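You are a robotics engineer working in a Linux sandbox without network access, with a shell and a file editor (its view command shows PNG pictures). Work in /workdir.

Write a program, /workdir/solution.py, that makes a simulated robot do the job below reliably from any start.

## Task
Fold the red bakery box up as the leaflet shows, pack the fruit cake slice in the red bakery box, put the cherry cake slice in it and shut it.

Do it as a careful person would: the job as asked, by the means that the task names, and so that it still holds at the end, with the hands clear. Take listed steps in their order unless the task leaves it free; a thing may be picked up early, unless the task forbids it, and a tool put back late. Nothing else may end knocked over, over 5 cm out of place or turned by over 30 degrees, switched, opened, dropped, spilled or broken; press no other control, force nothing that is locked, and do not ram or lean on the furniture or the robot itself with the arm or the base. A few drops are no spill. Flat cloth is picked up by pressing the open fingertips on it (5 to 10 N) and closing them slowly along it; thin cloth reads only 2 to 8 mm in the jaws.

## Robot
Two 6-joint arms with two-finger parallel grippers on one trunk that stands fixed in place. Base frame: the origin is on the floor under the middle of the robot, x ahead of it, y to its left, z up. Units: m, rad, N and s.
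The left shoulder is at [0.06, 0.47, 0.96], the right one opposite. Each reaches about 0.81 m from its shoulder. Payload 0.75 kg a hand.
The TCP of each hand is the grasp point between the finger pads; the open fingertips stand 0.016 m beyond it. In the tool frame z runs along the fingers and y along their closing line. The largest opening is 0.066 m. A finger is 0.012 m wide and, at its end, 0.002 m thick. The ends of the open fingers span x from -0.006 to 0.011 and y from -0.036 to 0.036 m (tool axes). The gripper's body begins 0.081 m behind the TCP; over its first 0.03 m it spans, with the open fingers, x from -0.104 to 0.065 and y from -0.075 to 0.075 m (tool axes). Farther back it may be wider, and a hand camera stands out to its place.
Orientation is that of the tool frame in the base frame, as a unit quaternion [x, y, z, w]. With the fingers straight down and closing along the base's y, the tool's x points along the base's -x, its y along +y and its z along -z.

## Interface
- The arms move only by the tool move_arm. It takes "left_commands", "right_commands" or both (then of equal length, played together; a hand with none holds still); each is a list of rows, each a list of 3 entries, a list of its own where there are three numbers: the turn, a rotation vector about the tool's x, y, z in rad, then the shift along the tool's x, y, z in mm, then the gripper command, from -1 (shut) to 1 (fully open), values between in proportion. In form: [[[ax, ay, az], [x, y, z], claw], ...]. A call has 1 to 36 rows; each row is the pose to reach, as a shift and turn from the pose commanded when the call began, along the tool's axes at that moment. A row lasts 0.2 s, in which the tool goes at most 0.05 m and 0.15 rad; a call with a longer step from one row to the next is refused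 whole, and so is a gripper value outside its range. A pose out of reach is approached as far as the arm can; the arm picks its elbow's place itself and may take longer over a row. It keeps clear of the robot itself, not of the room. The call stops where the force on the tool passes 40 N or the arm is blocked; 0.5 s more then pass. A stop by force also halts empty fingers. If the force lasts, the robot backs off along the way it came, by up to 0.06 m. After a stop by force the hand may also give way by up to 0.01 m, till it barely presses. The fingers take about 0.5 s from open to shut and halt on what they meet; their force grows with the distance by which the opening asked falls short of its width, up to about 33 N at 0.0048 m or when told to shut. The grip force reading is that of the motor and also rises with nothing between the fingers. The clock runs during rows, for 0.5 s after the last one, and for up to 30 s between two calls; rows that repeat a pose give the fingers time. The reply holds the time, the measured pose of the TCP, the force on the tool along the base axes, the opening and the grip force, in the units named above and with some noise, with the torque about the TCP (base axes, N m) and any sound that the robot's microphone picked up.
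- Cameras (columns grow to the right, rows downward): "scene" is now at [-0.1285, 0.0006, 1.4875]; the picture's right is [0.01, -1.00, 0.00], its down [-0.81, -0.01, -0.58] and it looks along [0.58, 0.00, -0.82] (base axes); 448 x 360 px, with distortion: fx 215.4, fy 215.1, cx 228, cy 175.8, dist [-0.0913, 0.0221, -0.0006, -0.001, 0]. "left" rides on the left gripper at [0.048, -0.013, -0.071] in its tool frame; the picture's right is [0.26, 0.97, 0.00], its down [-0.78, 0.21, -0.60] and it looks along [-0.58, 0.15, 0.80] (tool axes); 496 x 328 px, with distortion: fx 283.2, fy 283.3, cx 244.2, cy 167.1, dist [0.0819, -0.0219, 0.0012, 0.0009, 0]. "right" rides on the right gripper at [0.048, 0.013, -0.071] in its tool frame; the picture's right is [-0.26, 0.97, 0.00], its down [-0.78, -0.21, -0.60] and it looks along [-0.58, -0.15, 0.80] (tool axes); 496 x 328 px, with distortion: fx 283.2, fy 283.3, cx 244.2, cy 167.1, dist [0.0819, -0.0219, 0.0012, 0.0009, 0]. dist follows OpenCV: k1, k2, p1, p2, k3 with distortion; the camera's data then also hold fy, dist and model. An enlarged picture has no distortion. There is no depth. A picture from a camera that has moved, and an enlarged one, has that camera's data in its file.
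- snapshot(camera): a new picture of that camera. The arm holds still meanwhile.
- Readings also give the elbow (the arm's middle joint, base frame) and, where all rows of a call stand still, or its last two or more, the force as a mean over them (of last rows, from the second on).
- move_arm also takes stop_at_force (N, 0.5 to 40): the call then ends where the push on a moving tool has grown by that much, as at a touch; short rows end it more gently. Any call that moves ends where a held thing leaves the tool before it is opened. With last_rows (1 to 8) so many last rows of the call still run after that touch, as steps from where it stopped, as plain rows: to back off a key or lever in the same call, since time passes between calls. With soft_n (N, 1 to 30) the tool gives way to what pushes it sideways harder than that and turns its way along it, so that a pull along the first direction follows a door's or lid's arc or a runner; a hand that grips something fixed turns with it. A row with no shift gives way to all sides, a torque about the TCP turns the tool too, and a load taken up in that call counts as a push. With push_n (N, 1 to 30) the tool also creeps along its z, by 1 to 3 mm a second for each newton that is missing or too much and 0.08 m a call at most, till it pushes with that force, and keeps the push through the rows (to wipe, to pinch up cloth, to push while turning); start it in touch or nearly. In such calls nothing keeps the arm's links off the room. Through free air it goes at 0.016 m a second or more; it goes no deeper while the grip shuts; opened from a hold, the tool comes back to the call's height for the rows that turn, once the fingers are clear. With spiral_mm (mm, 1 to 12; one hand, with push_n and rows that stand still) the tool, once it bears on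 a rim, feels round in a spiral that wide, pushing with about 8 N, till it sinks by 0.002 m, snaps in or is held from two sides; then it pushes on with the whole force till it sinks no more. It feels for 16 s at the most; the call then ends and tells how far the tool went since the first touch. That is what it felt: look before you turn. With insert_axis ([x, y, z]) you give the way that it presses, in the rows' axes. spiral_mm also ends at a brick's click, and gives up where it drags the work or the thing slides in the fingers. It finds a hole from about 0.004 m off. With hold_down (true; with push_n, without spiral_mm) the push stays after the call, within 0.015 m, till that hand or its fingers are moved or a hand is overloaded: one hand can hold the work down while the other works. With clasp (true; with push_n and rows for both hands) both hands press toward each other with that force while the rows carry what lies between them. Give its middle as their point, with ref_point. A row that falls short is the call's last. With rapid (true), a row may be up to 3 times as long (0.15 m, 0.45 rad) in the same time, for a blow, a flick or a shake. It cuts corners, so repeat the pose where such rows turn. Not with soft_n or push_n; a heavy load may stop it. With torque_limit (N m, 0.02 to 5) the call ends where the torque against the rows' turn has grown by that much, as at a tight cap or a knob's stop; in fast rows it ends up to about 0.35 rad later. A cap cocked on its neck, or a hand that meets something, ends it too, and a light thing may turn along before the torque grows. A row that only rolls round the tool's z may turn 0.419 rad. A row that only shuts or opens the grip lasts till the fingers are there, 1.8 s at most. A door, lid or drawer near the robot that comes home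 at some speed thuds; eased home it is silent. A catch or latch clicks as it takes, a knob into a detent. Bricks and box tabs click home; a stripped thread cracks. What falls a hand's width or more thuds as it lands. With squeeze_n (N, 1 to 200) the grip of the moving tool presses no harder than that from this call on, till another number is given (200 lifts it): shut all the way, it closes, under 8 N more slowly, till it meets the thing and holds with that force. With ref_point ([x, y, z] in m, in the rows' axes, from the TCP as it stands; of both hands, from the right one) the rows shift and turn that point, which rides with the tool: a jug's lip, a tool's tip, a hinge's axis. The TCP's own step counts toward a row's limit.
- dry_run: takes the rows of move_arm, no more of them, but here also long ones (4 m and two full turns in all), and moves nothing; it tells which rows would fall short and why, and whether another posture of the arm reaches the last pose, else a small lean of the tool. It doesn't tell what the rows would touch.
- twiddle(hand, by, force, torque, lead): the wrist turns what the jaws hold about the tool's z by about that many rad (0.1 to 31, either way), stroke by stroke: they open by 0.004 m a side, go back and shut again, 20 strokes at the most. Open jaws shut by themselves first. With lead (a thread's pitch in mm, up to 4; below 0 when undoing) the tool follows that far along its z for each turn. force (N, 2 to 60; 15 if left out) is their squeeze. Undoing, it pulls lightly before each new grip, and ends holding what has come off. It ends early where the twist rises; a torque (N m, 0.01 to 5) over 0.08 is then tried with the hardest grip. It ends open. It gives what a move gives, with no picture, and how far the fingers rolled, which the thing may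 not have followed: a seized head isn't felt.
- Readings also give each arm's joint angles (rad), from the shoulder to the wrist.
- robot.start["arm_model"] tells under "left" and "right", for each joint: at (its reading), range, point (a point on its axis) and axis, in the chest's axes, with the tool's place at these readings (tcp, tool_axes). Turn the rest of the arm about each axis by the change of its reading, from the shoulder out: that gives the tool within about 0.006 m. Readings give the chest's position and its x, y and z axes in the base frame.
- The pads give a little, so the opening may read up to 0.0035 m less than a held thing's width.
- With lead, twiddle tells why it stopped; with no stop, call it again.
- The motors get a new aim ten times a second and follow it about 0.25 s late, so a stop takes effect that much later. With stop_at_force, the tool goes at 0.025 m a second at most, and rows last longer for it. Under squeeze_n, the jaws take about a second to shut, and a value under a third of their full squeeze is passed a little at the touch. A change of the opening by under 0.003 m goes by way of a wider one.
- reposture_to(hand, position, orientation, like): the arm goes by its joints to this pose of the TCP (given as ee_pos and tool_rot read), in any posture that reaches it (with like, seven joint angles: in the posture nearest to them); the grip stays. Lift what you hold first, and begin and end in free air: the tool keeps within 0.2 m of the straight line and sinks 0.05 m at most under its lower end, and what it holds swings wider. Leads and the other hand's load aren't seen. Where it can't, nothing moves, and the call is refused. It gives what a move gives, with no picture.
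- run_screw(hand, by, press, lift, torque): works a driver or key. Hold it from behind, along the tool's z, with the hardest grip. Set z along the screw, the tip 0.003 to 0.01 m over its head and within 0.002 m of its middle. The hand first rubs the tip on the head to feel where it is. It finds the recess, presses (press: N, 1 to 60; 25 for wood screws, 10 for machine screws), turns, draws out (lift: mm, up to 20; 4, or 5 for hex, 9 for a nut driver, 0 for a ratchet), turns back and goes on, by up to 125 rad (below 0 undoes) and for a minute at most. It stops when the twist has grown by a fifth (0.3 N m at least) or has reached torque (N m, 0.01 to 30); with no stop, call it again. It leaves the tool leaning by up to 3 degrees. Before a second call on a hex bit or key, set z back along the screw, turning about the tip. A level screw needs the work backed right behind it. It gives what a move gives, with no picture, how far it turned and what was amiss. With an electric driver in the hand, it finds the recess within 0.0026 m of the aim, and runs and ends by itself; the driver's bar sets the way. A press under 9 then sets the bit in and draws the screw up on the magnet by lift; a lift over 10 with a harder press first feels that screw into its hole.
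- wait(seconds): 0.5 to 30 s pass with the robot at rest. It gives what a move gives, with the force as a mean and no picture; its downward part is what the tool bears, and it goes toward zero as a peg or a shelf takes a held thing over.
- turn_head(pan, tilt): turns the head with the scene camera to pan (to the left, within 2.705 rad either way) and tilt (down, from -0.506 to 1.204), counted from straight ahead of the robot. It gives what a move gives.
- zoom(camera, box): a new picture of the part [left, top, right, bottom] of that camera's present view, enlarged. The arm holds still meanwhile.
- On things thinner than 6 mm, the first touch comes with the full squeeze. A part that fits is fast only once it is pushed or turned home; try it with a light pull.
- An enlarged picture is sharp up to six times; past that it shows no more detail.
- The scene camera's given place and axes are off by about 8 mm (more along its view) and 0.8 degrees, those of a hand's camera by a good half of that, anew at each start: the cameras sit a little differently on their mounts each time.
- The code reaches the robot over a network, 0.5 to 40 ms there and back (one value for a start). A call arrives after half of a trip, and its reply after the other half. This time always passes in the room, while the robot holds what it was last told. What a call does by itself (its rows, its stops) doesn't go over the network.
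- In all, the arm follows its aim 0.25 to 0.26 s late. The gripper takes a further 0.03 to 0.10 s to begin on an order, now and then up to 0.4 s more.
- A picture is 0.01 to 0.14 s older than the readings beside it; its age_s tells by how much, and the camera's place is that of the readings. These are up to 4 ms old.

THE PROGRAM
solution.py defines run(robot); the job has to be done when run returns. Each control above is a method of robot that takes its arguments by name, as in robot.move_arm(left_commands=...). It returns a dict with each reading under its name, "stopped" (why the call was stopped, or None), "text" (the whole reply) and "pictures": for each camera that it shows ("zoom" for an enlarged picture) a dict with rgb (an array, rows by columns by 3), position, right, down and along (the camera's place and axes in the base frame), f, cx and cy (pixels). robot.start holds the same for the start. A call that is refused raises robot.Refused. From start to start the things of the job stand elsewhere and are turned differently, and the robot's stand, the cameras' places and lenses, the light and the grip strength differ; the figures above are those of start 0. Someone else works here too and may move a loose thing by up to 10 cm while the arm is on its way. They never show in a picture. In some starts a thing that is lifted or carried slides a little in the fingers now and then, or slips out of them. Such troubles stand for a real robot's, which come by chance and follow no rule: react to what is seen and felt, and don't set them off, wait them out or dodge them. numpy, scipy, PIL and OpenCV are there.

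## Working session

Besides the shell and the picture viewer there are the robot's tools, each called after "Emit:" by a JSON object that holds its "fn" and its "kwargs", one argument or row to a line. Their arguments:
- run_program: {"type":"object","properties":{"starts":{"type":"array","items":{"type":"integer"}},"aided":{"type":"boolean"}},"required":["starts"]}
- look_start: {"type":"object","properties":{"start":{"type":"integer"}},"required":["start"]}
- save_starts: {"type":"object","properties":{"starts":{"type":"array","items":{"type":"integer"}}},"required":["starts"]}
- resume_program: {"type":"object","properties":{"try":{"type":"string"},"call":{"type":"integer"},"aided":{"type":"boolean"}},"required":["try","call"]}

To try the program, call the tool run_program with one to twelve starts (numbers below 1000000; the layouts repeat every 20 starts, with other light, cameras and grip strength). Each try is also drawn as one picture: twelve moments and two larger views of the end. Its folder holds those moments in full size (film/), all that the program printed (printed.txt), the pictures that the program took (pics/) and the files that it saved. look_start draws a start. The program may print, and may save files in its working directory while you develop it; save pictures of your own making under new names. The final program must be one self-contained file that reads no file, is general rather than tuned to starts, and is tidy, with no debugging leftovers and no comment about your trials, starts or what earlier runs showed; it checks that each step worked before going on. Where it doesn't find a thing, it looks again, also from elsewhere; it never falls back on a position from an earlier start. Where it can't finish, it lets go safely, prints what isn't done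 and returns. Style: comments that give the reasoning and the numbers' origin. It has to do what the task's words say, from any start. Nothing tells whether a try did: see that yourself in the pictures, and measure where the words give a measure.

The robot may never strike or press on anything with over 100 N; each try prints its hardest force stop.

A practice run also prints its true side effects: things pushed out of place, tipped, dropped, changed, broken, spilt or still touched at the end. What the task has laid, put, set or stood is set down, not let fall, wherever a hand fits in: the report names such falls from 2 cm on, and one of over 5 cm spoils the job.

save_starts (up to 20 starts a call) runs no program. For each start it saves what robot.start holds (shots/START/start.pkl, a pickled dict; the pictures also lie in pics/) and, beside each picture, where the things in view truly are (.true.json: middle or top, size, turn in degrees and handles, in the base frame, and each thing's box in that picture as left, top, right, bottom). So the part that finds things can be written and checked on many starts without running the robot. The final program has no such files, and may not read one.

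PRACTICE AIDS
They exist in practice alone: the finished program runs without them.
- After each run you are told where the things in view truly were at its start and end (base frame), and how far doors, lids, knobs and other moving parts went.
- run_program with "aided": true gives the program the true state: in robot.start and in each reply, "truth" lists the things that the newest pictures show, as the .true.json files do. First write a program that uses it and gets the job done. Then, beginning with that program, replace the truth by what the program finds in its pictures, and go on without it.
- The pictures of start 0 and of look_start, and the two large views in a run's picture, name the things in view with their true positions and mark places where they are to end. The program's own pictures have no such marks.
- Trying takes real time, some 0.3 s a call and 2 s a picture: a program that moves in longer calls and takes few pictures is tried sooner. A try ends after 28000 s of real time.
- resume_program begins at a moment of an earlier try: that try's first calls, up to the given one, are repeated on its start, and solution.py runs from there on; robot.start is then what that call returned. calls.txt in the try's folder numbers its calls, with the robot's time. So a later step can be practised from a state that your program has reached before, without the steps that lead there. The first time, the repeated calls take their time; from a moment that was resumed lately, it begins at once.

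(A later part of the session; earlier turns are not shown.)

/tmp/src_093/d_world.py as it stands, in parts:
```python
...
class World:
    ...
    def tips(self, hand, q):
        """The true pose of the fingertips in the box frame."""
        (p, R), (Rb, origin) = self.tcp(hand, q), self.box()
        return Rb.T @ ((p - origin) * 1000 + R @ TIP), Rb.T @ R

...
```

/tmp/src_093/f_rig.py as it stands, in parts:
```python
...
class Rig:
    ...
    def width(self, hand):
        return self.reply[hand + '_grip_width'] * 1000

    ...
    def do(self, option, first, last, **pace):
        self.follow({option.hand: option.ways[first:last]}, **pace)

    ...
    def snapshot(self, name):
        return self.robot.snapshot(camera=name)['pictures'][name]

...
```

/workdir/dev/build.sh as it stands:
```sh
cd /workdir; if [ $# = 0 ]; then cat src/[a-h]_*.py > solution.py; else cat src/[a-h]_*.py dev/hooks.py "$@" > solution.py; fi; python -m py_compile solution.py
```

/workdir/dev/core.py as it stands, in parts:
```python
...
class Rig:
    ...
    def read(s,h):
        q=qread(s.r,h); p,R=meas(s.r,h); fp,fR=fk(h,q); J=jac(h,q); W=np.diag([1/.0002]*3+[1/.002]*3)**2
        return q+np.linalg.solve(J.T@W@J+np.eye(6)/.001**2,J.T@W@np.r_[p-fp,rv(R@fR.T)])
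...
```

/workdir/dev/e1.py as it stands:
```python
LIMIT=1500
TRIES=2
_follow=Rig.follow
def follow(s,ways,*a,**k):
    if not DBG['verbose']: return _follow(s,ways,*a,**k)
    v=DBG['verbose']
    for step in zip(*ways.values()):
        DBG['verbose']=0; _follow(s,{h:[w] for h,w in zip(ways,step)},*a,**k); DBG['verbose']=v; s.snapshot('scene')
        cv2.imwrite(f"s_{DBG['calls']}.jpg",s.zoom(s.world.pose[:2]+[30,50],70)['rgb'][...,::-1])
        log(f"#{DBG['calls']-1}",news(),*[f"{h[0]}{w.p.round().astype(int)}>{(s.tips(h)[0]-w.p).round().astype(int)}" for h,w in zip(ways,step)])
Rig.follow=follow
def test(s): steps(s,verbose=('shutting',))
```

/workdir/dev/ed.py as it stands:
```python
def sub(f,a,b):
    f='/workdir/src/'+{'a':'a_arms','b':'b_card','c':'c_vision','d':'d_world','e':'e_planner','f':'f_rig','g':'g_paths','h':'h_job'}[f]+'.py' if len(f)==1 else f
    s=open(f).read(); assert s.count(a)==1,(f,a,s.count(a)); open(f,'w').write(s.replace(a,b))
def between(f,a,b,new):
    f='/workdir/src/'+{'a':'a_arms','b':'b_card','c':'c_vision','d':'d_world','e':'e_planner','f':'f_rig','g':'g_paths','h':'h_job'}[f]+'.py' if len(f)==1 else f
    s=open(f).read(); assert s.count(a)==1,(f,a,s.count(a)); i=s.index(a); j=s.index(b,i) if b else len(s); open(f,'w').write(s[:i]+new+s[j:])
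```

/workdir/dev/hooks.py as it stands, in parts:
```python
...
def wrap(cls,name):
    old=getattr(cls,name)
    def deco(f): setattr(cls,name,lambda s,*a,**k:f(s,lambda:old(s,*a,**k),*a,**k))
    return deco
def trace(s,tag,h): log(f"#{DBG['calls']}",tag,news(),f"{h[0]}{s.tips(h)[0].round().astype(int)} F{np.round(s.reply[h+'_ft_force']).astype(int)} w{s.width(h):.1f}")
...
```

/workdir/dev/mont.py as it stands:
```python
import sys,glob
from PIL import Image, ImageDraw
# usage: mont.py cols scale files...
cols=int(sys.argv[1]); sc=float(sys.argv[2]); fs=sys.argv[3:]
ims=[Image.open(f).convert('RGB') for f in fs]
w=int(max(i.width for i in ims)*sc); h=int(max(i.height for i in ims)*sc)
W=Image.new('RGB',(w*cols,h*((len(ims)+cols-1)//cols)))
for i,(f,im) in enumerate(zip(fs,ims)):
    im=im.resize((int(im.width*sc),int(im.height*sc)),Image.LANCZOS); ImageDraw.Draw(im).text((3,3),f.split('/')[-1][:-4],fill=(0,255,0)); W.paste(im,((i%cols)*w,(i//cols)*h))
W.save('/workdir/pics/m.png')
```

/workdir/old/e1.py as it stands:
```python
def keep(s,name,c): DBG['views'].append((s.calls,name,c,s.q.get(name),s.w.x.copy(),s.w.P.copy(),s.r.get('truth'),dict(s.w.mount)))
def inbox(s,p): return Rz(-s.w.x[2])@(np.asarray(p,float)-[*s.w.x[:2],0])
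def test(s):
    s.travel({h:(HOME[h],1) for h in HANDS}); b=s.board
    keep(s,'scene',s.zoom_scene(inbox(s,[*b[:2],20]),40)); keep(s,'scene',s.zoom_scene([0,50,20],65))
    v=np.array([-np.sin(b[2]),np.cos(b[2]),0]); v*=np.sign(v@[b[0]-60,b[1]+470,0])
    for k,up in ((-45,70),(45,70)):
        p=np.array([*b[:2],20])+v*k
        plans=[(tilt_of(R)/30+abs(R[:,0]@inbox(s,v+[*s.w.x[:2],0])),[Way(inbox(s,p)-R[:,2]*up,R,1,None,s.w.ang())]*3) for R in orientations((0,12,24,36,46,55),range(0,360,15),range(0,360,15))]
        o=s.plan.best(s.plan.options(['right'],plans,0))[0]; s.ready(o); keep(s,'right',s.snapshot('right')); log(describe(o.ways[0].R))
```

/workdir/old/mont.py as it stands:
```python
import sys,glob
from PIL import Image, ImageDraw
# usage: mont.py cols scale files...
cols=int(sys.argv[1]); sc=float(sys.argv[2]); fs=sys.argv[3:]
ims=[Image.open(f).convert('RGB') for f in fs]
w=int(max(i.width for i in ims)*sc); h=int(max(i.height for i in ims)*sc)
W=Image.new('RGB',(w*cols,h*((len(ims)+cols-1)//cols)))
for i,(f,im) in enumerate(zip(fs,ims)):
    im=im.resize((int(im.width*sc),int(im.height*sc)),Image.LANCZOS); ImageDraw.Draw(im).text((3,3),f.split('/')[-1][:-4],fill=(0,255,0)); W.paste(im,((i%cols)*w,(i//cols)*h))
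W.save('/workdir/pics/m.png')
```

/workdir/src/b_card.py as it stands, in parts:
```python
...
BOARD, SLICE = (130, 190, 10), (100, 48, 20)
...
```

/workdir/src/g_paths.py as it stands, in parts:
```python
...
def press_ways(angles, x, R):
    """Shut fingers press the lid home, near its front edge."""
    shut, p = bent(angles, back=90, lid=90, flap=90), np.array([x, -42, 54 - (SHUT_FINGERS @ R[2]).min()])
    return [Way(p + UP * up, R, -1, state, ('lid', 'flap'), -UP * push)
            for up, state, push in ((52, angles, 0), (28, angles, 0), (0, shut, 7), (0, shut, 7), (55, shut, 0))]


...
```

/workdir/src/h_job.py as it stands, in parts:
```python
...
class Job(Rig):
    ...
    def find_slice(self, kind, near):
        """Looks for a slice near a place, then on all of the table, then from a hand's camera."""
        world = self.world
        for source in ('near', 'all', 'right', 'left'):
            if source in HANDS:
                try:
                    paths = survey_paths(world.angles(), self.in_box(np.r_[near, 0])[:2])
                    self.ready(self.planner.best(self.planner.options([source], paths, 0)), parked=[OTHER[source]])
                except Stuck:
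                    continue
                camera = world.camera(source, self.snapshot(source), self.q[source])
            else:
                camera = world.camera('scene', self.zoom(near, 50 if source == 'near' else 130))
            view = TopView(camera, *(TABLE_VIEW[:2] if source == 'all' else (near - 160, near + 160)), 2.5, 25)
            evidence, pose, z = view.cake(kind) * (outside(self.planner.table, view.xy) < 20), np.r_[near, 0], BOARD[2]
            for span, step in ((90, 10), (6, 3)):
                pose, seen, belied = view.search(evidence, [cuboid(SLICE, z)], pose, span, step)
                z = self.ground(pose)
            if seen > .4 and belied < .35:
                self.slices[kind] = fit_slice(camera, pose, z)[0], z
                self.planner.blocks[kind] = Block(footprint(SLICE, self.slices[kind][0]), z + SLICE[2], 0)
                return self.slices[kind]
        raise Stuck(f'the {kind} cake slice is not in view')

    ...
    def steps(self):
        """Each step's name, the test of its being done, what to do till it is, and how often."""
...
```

```bash
cd /workdir/runs/095_start0; python ../../dev/mont.py 4 0.85 s_463.jpg s_470.jpg s_477.jpg s_483.jpg s_489.jpg s_495.jpg s_498.jpg s_501.jpg s_510.jpg s_513.jpg s_516.jpg $(ls pics/*zoom.png | tail -1); tail -30 printed.txt | cut -c1-200; ls film
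```

```text
00_567s.png
01_574s.png
02_578s.png
03_581s.png
04_584s.png
05_589s.png
06_594s.png
07_597s.png
08_601s.png
09_603s.png
10_606s.png
11_615s.png
```

View /workdir/pics/m.png

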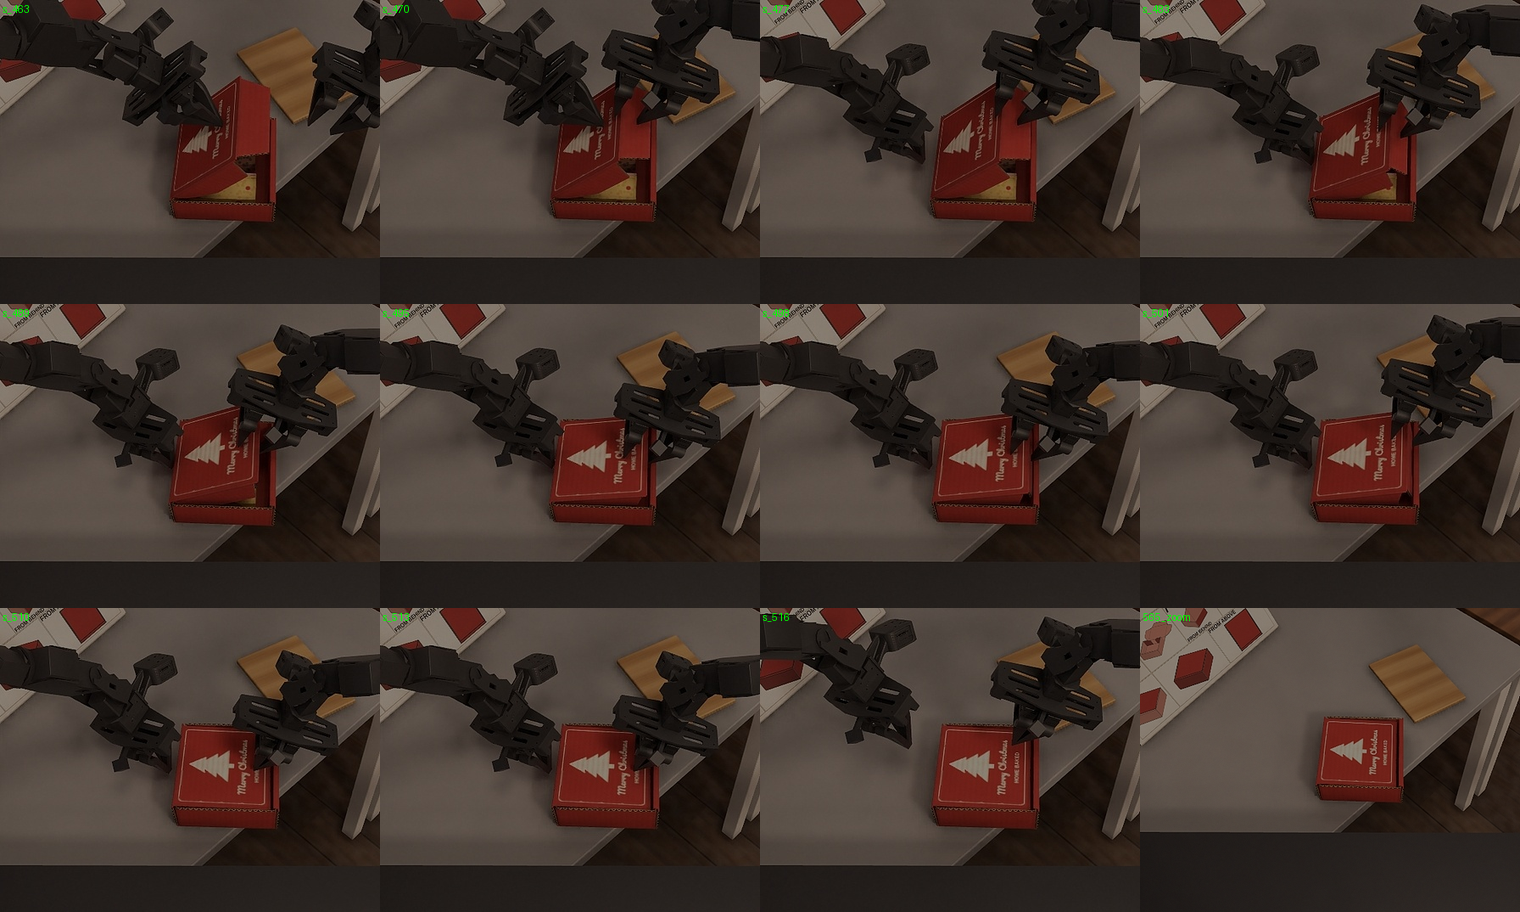

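View /workdir/runs/095_start0/film.png

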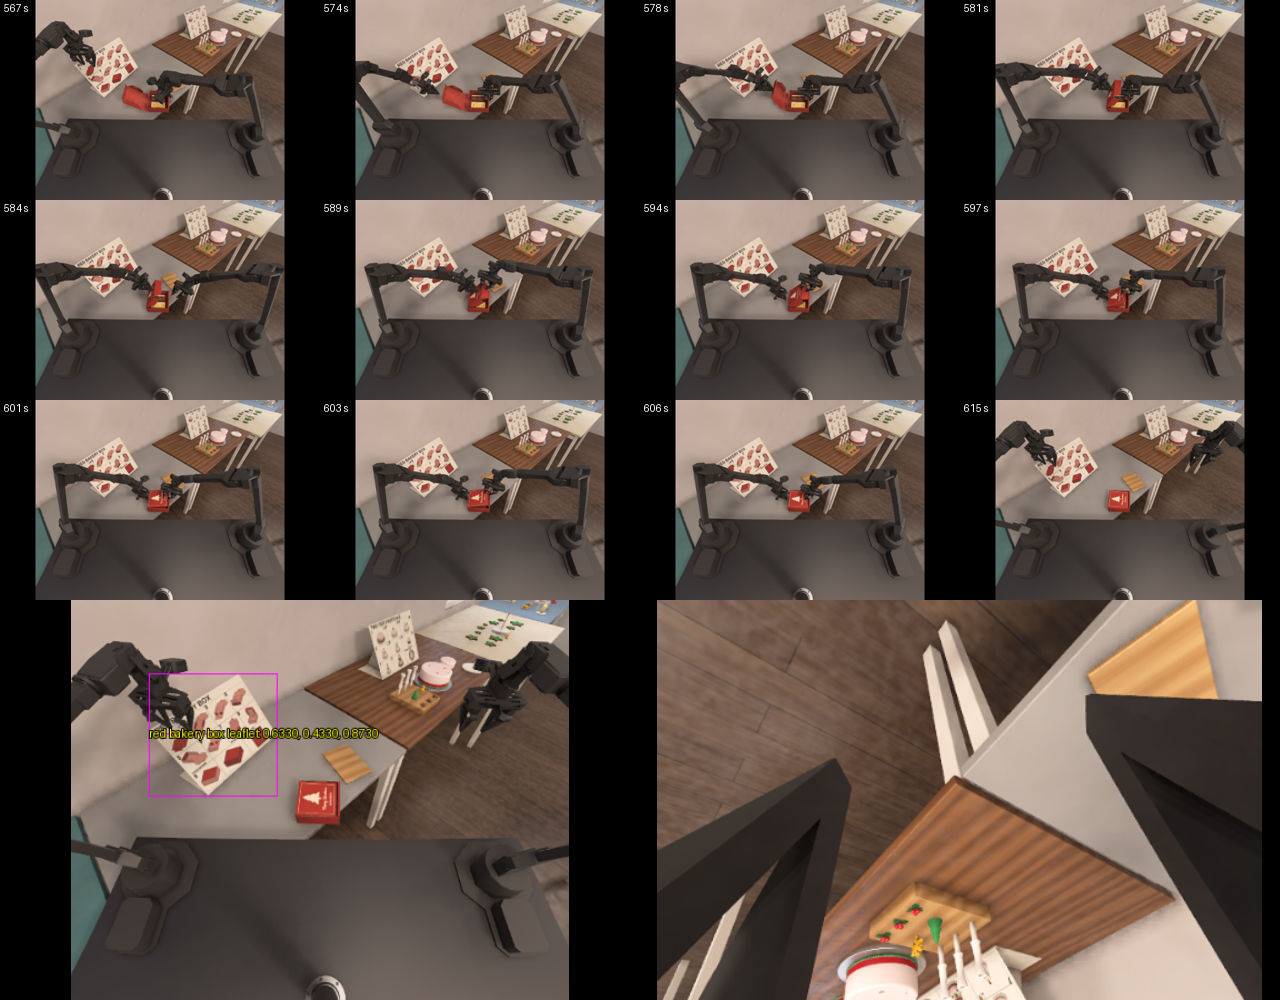

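```bash
cd /workdir; sed -n 330,586p src/h_job.py; sed -n 292,334p src/g_paths.py
```

```text
    def pry(self, name):
        """Gives a flat side its first bend; True if a fingertip now gets under its edge."""
        angles = self.world.angles()
        if edge_height(angles, name) > 8:
            return True
        paths = Paths(pry_paths(angles, name))
        option = self.prepare_alone(lambda: paths, name)
        hand, (first, last) = option.hand, option.ways[3:5]
        self.look(hand)
        self.do(option, 1, 2)
        self.look(hand)
        self.do(option, 2, 3)
        self.do(option, 3, 4)
        # The rear tip stands on the table. The hand leans on till the pin takes the load over, which shows in the
        # torque (15 N that move by 65 mm make 1 N m) or in the rear tip's rising.
        d, readings = np.array(FREE_EDGE[name][1]), []
        for t in np.linspace(0, 1, 15)[2:]:
            p, R = blend(first, last, t)
            self.follow({hand: [first._replace(p=p, R=R, force=last.force)]}, firm=True)
            p, R = self.tips(hand)
            readings.append([self.world.box()[0] @ np.cross(d, UP) @ self.reply[hand + '_torque'],
                             p[2] - R[2, 1] * np.sign(R[:, 1] @ d) * self.width(hand) / 2])
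            if (readings[-1] - np.min(readings[-3:], 0) > [.5, .4]).any():
                break
        # The pin's friction bears some 14 N of squeeze, but only once it has all of the load.
        self.grip(hand, option.ways[5].claw, squeeze_n=7)
        self.do(option, 5, 6, firm=True)
        self.grip(hand, option.ways[5].claw, squeeze_n=14)
        self.do(option, 6, 8, firm=True)
        self.wait(3)
        held = self.width(hand) > 44  # the side is 51 mm wide
        self.do(option, 8, None)
        self.grip(hand, self.claw[hand], squeeze_n=200)
        self.measure((name,), bent(angles, **{name: 10 if held else 3}), loose=True)
        return held or edge_height(self.world.angles(), name) > 5

    def wedge(self, name, paths, good_place):
        """Holds the box by its floor, and brings the other hand down beside a panel's edge."""
        d = np.array(FREE_EDGE[name][1])
        spots = [(cost + abs(y) / 60, d[:2] * x + d[1::-1] * y)
                 for cost, x in ((1, 50), (.2, 30), (0, 0), (0, -30)) for y in (0, 30, -30)]
        option = self.prepare(paths, good_place, 17, spots, ())
        self.do(option, 1, 2)
        self.look(option.hand)
        return option

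    def raise_side(self, name):
        if self.pry(name):
            angles = self.world.angles()
            option = self.wedge(name, side_paths(angles, name), name)
            self.do(option, 2, -5, shift=12)
            self.wait(6)  # a crease takes some seconds to set
            self.do(option, -5, None)
            self.measure((name,), bent(angles, **{name: 86}))

    def fold_ear(self, name):
        angles, side, locked = self.world.angles(), PANELS[name].parent, 'lock' in self.done
        if locked:
            option = self.prepare(ear_paths(angles, name), 'lid')
        else:  # a side that isn't held upright gives way first, and then the ear digs into the floor
            option = self.prepare(ear_paths(bent(angles, **{side: 90}), name), 'front', spots=(), walls=(side,))
        self.do(option, 1, 2)
        self.do(option, 2, -2)
        self.wait(5)
        self.follow({option.hand: option.ways[5:-3][::-1] + option.ways[-2:]})
        self.measure((name,) if locked else (side, name), bent(angles, **{name: 79}))

    def raise_front(self):
        angles = self.world.angles()
        if edge_height(angles, 'inner') < 7:
            option = self.wedge('inner', lift_paths(angles), 'front')
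            self.do(option, 2, -2, shift=12)
            self.wait(2)
            self.do(option, -2, None)
            self.measure(('front', 'roll'), bent(angles, front=4, roll=4))
            angles = self.world.angles()
            if edge_height(angles, 'inner') < 3:
                return
        option = self.wedge('inner', front_paths(angles), 'front')
        creasing = angle_of(angles, 'roll') < 35
        if creasing:
            self.do(option, 2, 13, shift=12)
            self.do(option, 13, 15)
            self.wait(4)
        self.do(option, 15 if creasing else 2, -4, shift=12)
        self.wait(3)
        self.do(option, -4, None)
        self.measure(('front', 'roll'), bent(angles, front=48, roll=max(50, angle_of(angles, 'roll'))))

    def lock_front(self):
        """Rolls the front wall's inner layer over the ears, and rocks it till both tabs click into the floor."""
        angles, clicks = self.world.angles(), self.clicks
        if angles['front'] < 30:
            return self.raise_front()
        option = self.prepare(roll_paths(angles), 'front')
        hand, home, thin = option.hand, option.ways[8]._replace(claw=-1), 0
        self.do(option, 1, 2)
        self.world.expect(bent({}, front=52, roll=100), 6)  # how it springs back if the tabs don't take
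        self.do(option, 2, 5, shift=10)
        for way in option.ways[5:9]:
            for _ in range(3):  # jaws that squeeze stick to the card, so they sink and close by turns
                for claw in (max(way.claw, claw_for(self.width(hand) + 3)), way.claw):
                    self.follow({hand: [way._replace(claw=claw)]}, 8)
                if self.width(hand) < opening(way.claw) + 4:
                    break
        self.grip(hand, -1)
        for _ in range(6):
            self.follow({hand: [home._replace(R=rx(rad(lean)) @ home.R) for lean in (7, 7, 7, -4, -4)]})
            thin += self.width(hand) < 10.5  # three layers of card, with nothing standing between them
            if self.clicks >= clicks + 2 or thin > 1:
                break
        self.follow({hand: [home]})
        self.do(option, -2, None)
        square = dict(front=90, top=76, inner=104, **dict.fromkeys(SIDES + FRONT_EARS, 89.5))
        if self.clicks < clicks + 2:
            self.measure(('front',), self.world.angles())
        if self.clicks >= clicks + 2 or self.world.angles()['front'] > 80:
            self.let_go()
            self.world.expect(square, .7)
            self.done = self.done - {'lock lost'} | {'lock'}
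            self.measure(('front',), self.world.angles())

    def raise_back(self):
        angles = self.world.angles()
        paths = Paths(tip_paths(angles))
        option = self.prepare_alone(lambda: paths, 'lid')
        self.look(option.hand)
        self.do(option, 1, 2)
        self.grip(option.hand, -1)
        self.do(option, 3, 9)
        self.wait(4)
        self.do(option, 9, -2)
        self.do(option, -2, None)
        self.measure(('back', 'lid'), bent(angles, back=38, lid=6, **dict.fromkeys(BACK_EARS, 84)), loose=True)

    def lean_lid(self):
        angles = self.world.angles()
        option = self.prepare(lean_paths(angles), 'lid', good=4.5, upto=8)
        self.do(option, 1, 8)
        self.wait(3)
        self.do(option, 8, None)
        self.measure(LID, bent(angles, back=44, lid=17))
        self.done.add('lean')

    def fold_wing(self, name):
        angles = self.world.angles()
        if angles['back'] < 25:
            return self.raise_back()
        twist = angles[name] < 35
        option = self.prepare((twist_paths if twist else clamp_paths)(angles, name), 'lid')
        self.do(option, 1, 2)
        self.look(option.hand)
        if twist:
            self.grip(option.hand, -1)
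            self.do(option, 2, None)
        else:
            self.do(option, 2, 8)
            self.wait(4)
            self.do(option, 8, None)
        self.measure(('back', 'lid', name), bent(angles, **{name: 56 if twist else 97}))

    def fold_flap(self):
        angles = self.world.angles()
        if angles['back'] < 25:
            return self.raise_back()
        option = self.prepare(flap_paths(angles), 'lid')
        self.do(option, 1, 2)
        self.look(option.hand)
        self.grip(option.hand, -1)
        self.do(option, 2, 8)
        self.wait(2)
        self.do(option, 8, None)
        self.measure(LID, option.ways[-1].angles)

    # Packing and shutting

    def packed(self, kind):
        """Whether a slice was last seen lying along a side of the box, clear of the walls and the wings."""
        if kind not in self.slices or self.slices[kind][1] != CARD:
            return False
        pose = self.in_box(self.slices[kind][0])
        corners = np.abs(placed(cuboid(SLICE), pose)).max(0)
        return corners[0] < 66 and corners[1] < 68 and abs(pose[0]) > 21

    def see_slices(self):
        self.done.add('packing')  # from now on each slice is an obstacle of its own
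        self.let_go()
        self.park()
        self.find_box()
        self.see_room(self.snapshot('scene'))
        for kind in ('cherry', 'fruit'):
            if kind not in self.done:
                known = self.slices[kind][0] if kind in self.slices else self.board
                self.find_slice(kind, np.array([520., -120.]) if known is None else known[:2])

    def aim_at_slice(self, option, kind, count):
        """Shifts the first waypoints to where the hand's own camera sees the slice."""
        hand, (pose, z) = option.hand, self.slices[kind]
        seen, contrast = fit_slice(self.world.camera(hand, self.snapshot(hand), self.q[hand]), pose, z)
        if contrast < .1:
            raise Displaced(f'the {kind} cake slice has been moved')
        old, new = self.in_box(pose), self.in_box(seen)
        turn = rz(new[2] - old[2])
        option.ways = [way._replace(p=turn @ (way.p - [*old[:2], 0]) + [*new[:2], 0], R=turn @ way.R)
                       for way in option.ways[:count]] + option.ways[count:]

    def draw_nearer(self, kind):
        """Draws a slice towards the right arm, as far as the board bears it; False if that can't be done."""
        (pose, z), angles = self.slices[kind], self.world.angles()
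        ray, away = pose[:2] - SHOULDER['right'][:2] * 1000, rz(pose[2])[:, 1]
        away = away * np.sign(away[:2] @ ray)
        distance = np.clip(norm(ray) - 550, 20, 120)  # an upright hand reaches 590 mm from the shoulder
        while z == BOARD[2] and distance > 10 and outside(footprint(BOARD, self.board), pose - away * distance) > -27:
            distance -= 3
        paths = drag_paths(angles, kind, self.in_box(pose), z, rz(-self.world.pose[2]) @ away, distance)
        try:
            option = self.worker = self.planner.best(self.planner.options(['right'], paths, 0))
        except Stuck:
            return False
        self.ready(option, parked=['left'])
        self.aim_at_slice(option, kind, len(option.ways))
        self.do(option, 1, 2)
        self.feel('right', option.ways[2], z + SLICE[2])
        self.do(option, 2, None, shift=12)
        self.slices[kind] = pose - away * distance, z
        return True

    def pack(self, kind):
        self.see_slices()
        if not self.packed(kind):
            angles, (pose, z) = self.world.angles(), self.slices[kind]
            takes = self.planner.options(['right'], [g[:2] for g in grasps(angles, kind, self.in_box(pose), z)], 0)
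            if (not takes or takes[0].cost > 2.6) and self.draw_nearer(kind):
                return
            self.carry(kind, self.prepare_alone(lambda: pack_paths(angles, kind, self.in_box(pose), z), 'pack', 2.8))
            self.see_slices()
        if self.packed(kind):
            self.done.add(kind)
            del self.planner.blocks[kind]

    def carry(self, kind, option):
        hand = option.hand
        self.aim_at_slice(option, kind, 4)
        self.do(option, 1, 2)
        self.grip(hand, -1, squeeze_n=4)  # a slice weighs about a newton, and gives by a millimetre for each
        self.laden = True
        try:
            if not -12 < self.width(hand) - SLICE[1] < 6:
                raise Stuck(f'the jaws have missed the {kind} cake slice')
            self.do(option, 3, 6)
            self.do(option, 6, 7, shift=8)
        finally:
            self.laden = False
            self.grip(hand, option.ways[7].claw, squeeze_n=200)
        self.do(option, 7, None)
        self.slices[kind] = np.r_[placed(option.ways[6].p, self.world.pose)[:2], 0], CARD

# the wings. They are carried no higher than it takes to pass over the 54 mm walls.
SLICE_PLACE, CARRY_HEIGHT = {'fruit': (30., 2.), 'cherry': (-30., 2.)}, 68.


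def grasps(angles, kind, pose, z):
    """Ways to take a slice across its width and lift it, and the tool's slant and height on the slice."""
    for lean, slant, flip in product((0, -6, 6, -12, 12), (0, -12, 12, -22, 22, -30, 30), (1, -1)):
        R, height, touch = rz(pose[2]) @ upright_tool(flip, lean, slant), 8 + abs(lean) / 6, (kind, 'board', 'floor')
        p = np.array([*pose[:2], z + height])
        ways = [Way(p - R[:, 2] * 70, R, 1, angles), Way(p, R, 1, angles, touch + SIDES),
                Way(p, R, -1, angles, touch), Way(p + UP * 28, R, -1, angles, touch)]
        yield abs(lean) / 10 + abs(slant) / 40, ways, upright_tool(flip, 0, slant), height


def pack_paths(angles, kind, pose, z):
    """A slice is taken at `pose` (in the box frame), carried over the wall and set down in its place."""
    for (cost, ways, grip, height), turn in product(grasps(angles, kind, pose, z), (90, -90)):
        R = rz(rad(turn)) @ grip
        over, down = [np.array([*SLICE_PLACE[kind], level + height]) for level in (CARRY_HEIGHT, CARD - 2)]
        # Farther out than 165 mm, the half diagonals of box and slice, the slice passes the box at any height.
        share = min(1, 165 / norm(pose[:2]))
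        near = np.r_[pose[:2] * share, over[2]]
        halfway = blend(ways[3], (over, R), 1 - share)[1]
        touch, free = SIDES + ('fruit', 'cherry'), claw_for(SLICE[1] + 7)
        yield cost, ways + [Way(near, halfway, -1, angles), Way(over, R, -1, angles), Way(down, R, -1, angles, touch),
                            Way(down + UP * 2, R, free, angles, touch), Way(over + UP * 10, R, free, angles)]


def drag_paths(angles, kind, pose, z, away, distance):
    """A slice beyond the reach of an upright hand is drawn nearer by a fingertip that rests on its middle."""
    for tilt, swing, flip, upright in product(range(10, 50, 3), (0, -15, 15, -30, 30), (1, -1), (0, 12, 24)):
        ahead = rz(rad(swing)) @ away

        def way(share, up=0., push=0.):
            t = rad(max(0, tilt - upright * share))
            R = tool_frame(ahead * np.sin(t) - UP * np.cos(t), np.cross(UP, ahead) * flip)
            corner = SHUT_FINGERS[np.argmin(SHUT_FINGERS @ R[2])] * [1, 0, 1]
            p = np.array([*pose[:2], z + SLICE[2] + up]) - away * (3 + distance * share) - R @ corner
            return Way(p, R, -1, angles, (kind, 'board'), -UP * push)

        yield tilt / 50 + abs(swing) / 100 + upright / 80, (
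            [way(0, 45), way(0, 5)] + [way(share, 0, 6) for share in (0, .5, 1)] + [way(1, 45)])
```

```bash
cd /workdir; sed -n 1,130p src/f_rig.py
```

```text
# ----------------------------------------------------------------------------------------------- moving, looking

def blend(first, second, t):
    """A pose between two poses."""
    return first[0] + (second[0] - first[0]) * t, rotation(rotvec(second[1] @ first[1].T) * t) @ first[1]


def spans(first, second, shift, turn):
    return max(norm(second[0] - first[0]) / shift, norm(rotvec(second[1] @ first[1].T)) / turn)


class Rig:
    """Moves the fingertips to true poses in the box frame, making up for the arms' errors, sag and friction."""

    def __init__(self, robot):
        self.robot, self.reply, self.world = robot, robot.start, World()
        self.planner = Planner(self.world)
        self.scene = {k: v for k, v in robot.start['pictures']['scene'].items() if k != 'rgb'}
        self.q = {h: self.read_joints(h) for h in HANDS}
        self.aim = dict(self.q)  # the joint readings last aimed at
        self.laden = False  # whether a slice is in the jaws
        self.command = {h: forward(h, q - sag_and_friction(h, q)[0]) for h, q in self.q.items()}
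        self.heading = {h: np.zeros(6) for h in HANDS}  # the way each joint last turned, from -1 to 1
        self.goal = {}  # the pose in the box frame last aimed at, while it holds
        self.claw, self.force = dict.fromkeys(HANDS, 1.), dict.fromkeys(HANDS, ZERO)
        self.clicks = 0

    def read_joints(self, hand):
        """The joint readings, sharpened by the tool's pose, which is given to more digits."""
        q = np.delete(self.reply[hand + '_joint angles'], 2) * SIGNS[hand]
        (p, R), (p0, R0), J = read_pose(self.reply, hand), forward(hand, q), jacobian(hand, q)
        weighted = J.T * np.repeat([.0002, .002], 3) ** -2.
        return q + np.linalg.solve(weighted @ J + np.eye(6) / .001 ** 2, weighted @ np.r_[p - p0, rotvec(R @ R0.T)])

    def take(self, reply):
        self.reply = reply
        self.clicks += sum(line.count('click') for line in reply['text'].split('\n') if line.startswith('heard'))
        for hand in HANDS:
            q = self.read_joints(hand)
            self.world.arm_moved(hand, norm(q - self.q[hand]))
            self.q[hand] = q

    def tips(self, hand):
        return self.world.tips(hand, self.q[hand])

    def width(self, hand):
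        return self.reply[hand + '_grip_width'] * 1000

    def borne(self, hand):
        """The force with which the tool presses down."""
        return self.reply[hand + '_ft_force'][2]

    def wait(self, seconds):
        self.take(self.robot.wait(seconds=seconds))

    def move(self, **arguments):
        self.take(self.robot.move_arm(**arguments))
        if self.reply['stopped'] or 'out of reach' in self.reply['text']:
            reason = self.reply['stopped'] or 'a pose was out of reach'
            for hand in HANDS:
                self.restate(hand)
            if 'left the tool' in reason:
                raise Slipped(reason)
            raise Stuck(reason)

    def restate(self, hand):
        """Rows count from the commanded pose, which a stop changes: this makes it a known one again."""
        q = self.q[hand]
        p, R = forward(hand, q - sag_and_friction(hand, q)[0])
        try:
            self.take(self.robot.reposture_to(hand=hand, position=p.tolist(),
                                              orientation=Rotation.from_matrix(R).as_quat().tolist(),
                                              like=np.insert(q * SIGNS[hand], 2, 0).tolist()))
        except self.robot.Refused:
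            p, R = read_pose(self.reply, hand)
        self.command[hand] = p, R

    def stand_still(self):
        """Forgets the aims that a stop has cut short."""
        self.aim, self.goal = dict(self.q), {}
        self.heading, self.force = {h: np.zeros(6) for h in HANDS}, dict.fromkeys(HANDS, ZERO)

    def give(self, hand, q, force):
        """How far the joints give while the tool presses with this force."""
        return jacobian(hand, q)[:3].T @ self.world.box()[0] @ force / STIFFNESS

    def commanded(self, hand, q, force, firm):
        """The pose to command so that the joints come to read q while the tool presses with this force."""
        q = q + self.give(hand, q, force)
        self.heading[hand] = np.clip(self.heading[hand] + (q - self.aim[hand]) / .002, -1, 1)
        if firm:  # whichever way the shoulder creeps, its friction is not to take anything off the press
            self.heading[hand][1] = 1
        self.aim[hand], self.force[hand] = q, force
        sag, friction = sag_and_friction(hand, q)
        return forward(hand, q - sag + friction * self.heading[hand])

    def send(self, poses, **limits):
        """Sends lists of commanded (place, turn, claw), of equal length for both hands, within a row's limits."""
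        rows, last = {h: [] for h in poses}, dict(self.command)
        for step in zip(*poses.values()):
            to = dict(zip(poses, step))
            count = int(max(spans(last[h], to[h], .048, .145) for h in poses)) + 1
            for h in poses:
                rows[h] += [(*blend(last[h], to[h], (k + 1) / count), to[h][2]) for k in range(count)]
            last = to
        for i in range(0, max(map(len, rows.values())), 36):
            arguments = {}
            for h in rows:
                (p0, R0), part = self.command[h], rows[h][i:i + 36]
                arguments[h + '_commands'] = [[rotvec(R0.T @ R).tolist(), (R0.T @ (p - p0) * 1000).tolist(),
                                               float(np.clip(claw, -1, 1))] for p, R, claw in part]
                self.command[h], self.claw[h] = part[-1][:2], part[-1][2]
            meant = {h: (*self.command[h], self.claw[h]) for h in HANDS}
            try:
                self.move(**arguments, **limits)
            except Stuck as trouble:
                if self.laden or not isinstance(trouble, Slipped):
                    self.stand_still()
                    raise
                # Card that is being folded comes and goes between the pads, so the motion carries on.
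                row = re.search(r'row (\d+)', str(trouble))
                rest = {h: path[i + int(row[1]) if row else i:] or path[-1:] for h, path in rows.items()}
                return self.send({h: rest.get(h, [meant[h]] * max(map(len, rest.values()))) for h in HANDS}, **limits)

    def play(self, paths, firm=False):
        """Plays lists of (joints, claw, force) for one hand or both."""
        count = max(map(len, paths.values()))
        self.send({h: [(*self.commanded(h, q, force, firm), claw) for q, claw, force in
                       path + path[-1:] * (count - len(path))] for h, path in paths.items()})
```

```bash
cd /workdir; cat > /tmp/e.py <<'EOF'
exec(open('/workdir/dev/ed.py').read())
sub('g',"(0, shut, 7), (0, shut, 7), (55, shut, 0))]","(0, shut, 3), (0, shut, 3), (55, shut, 0))]")
sub('h',"if seen > .4 and belied < .35:","if seen > .4 and belied < .45:")
sub('h',"""            self.do(option, 6, 7, shift=8)
        finally:""","""            self.do(option, 6, 7, shift=8)
        except Stuck:
            if self.width(hand) > SLICE[1] - 12 and self.tips(hand)[0][2] > 30:  # still held: it is put back first
                self.follow({hand: option.ways[4:1:-1]})
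            raise
        finally:""")
EOF
python /tmp/e.py; cp dev/e1.py dev/e_step.py; cat > dev/e_full.py <<'EOF'
LIMIT=5000
TRIES=6
@wrap(Job,'wait')
def _(s,call,t):
    call(); s.snapshot('scene')
    if s.worker: trace(s,'wait',s.worker.hand)
def test(s): steps(s)
EOF
sh dev/build.sh dev/e_full.py
```

```text
(no output)
```

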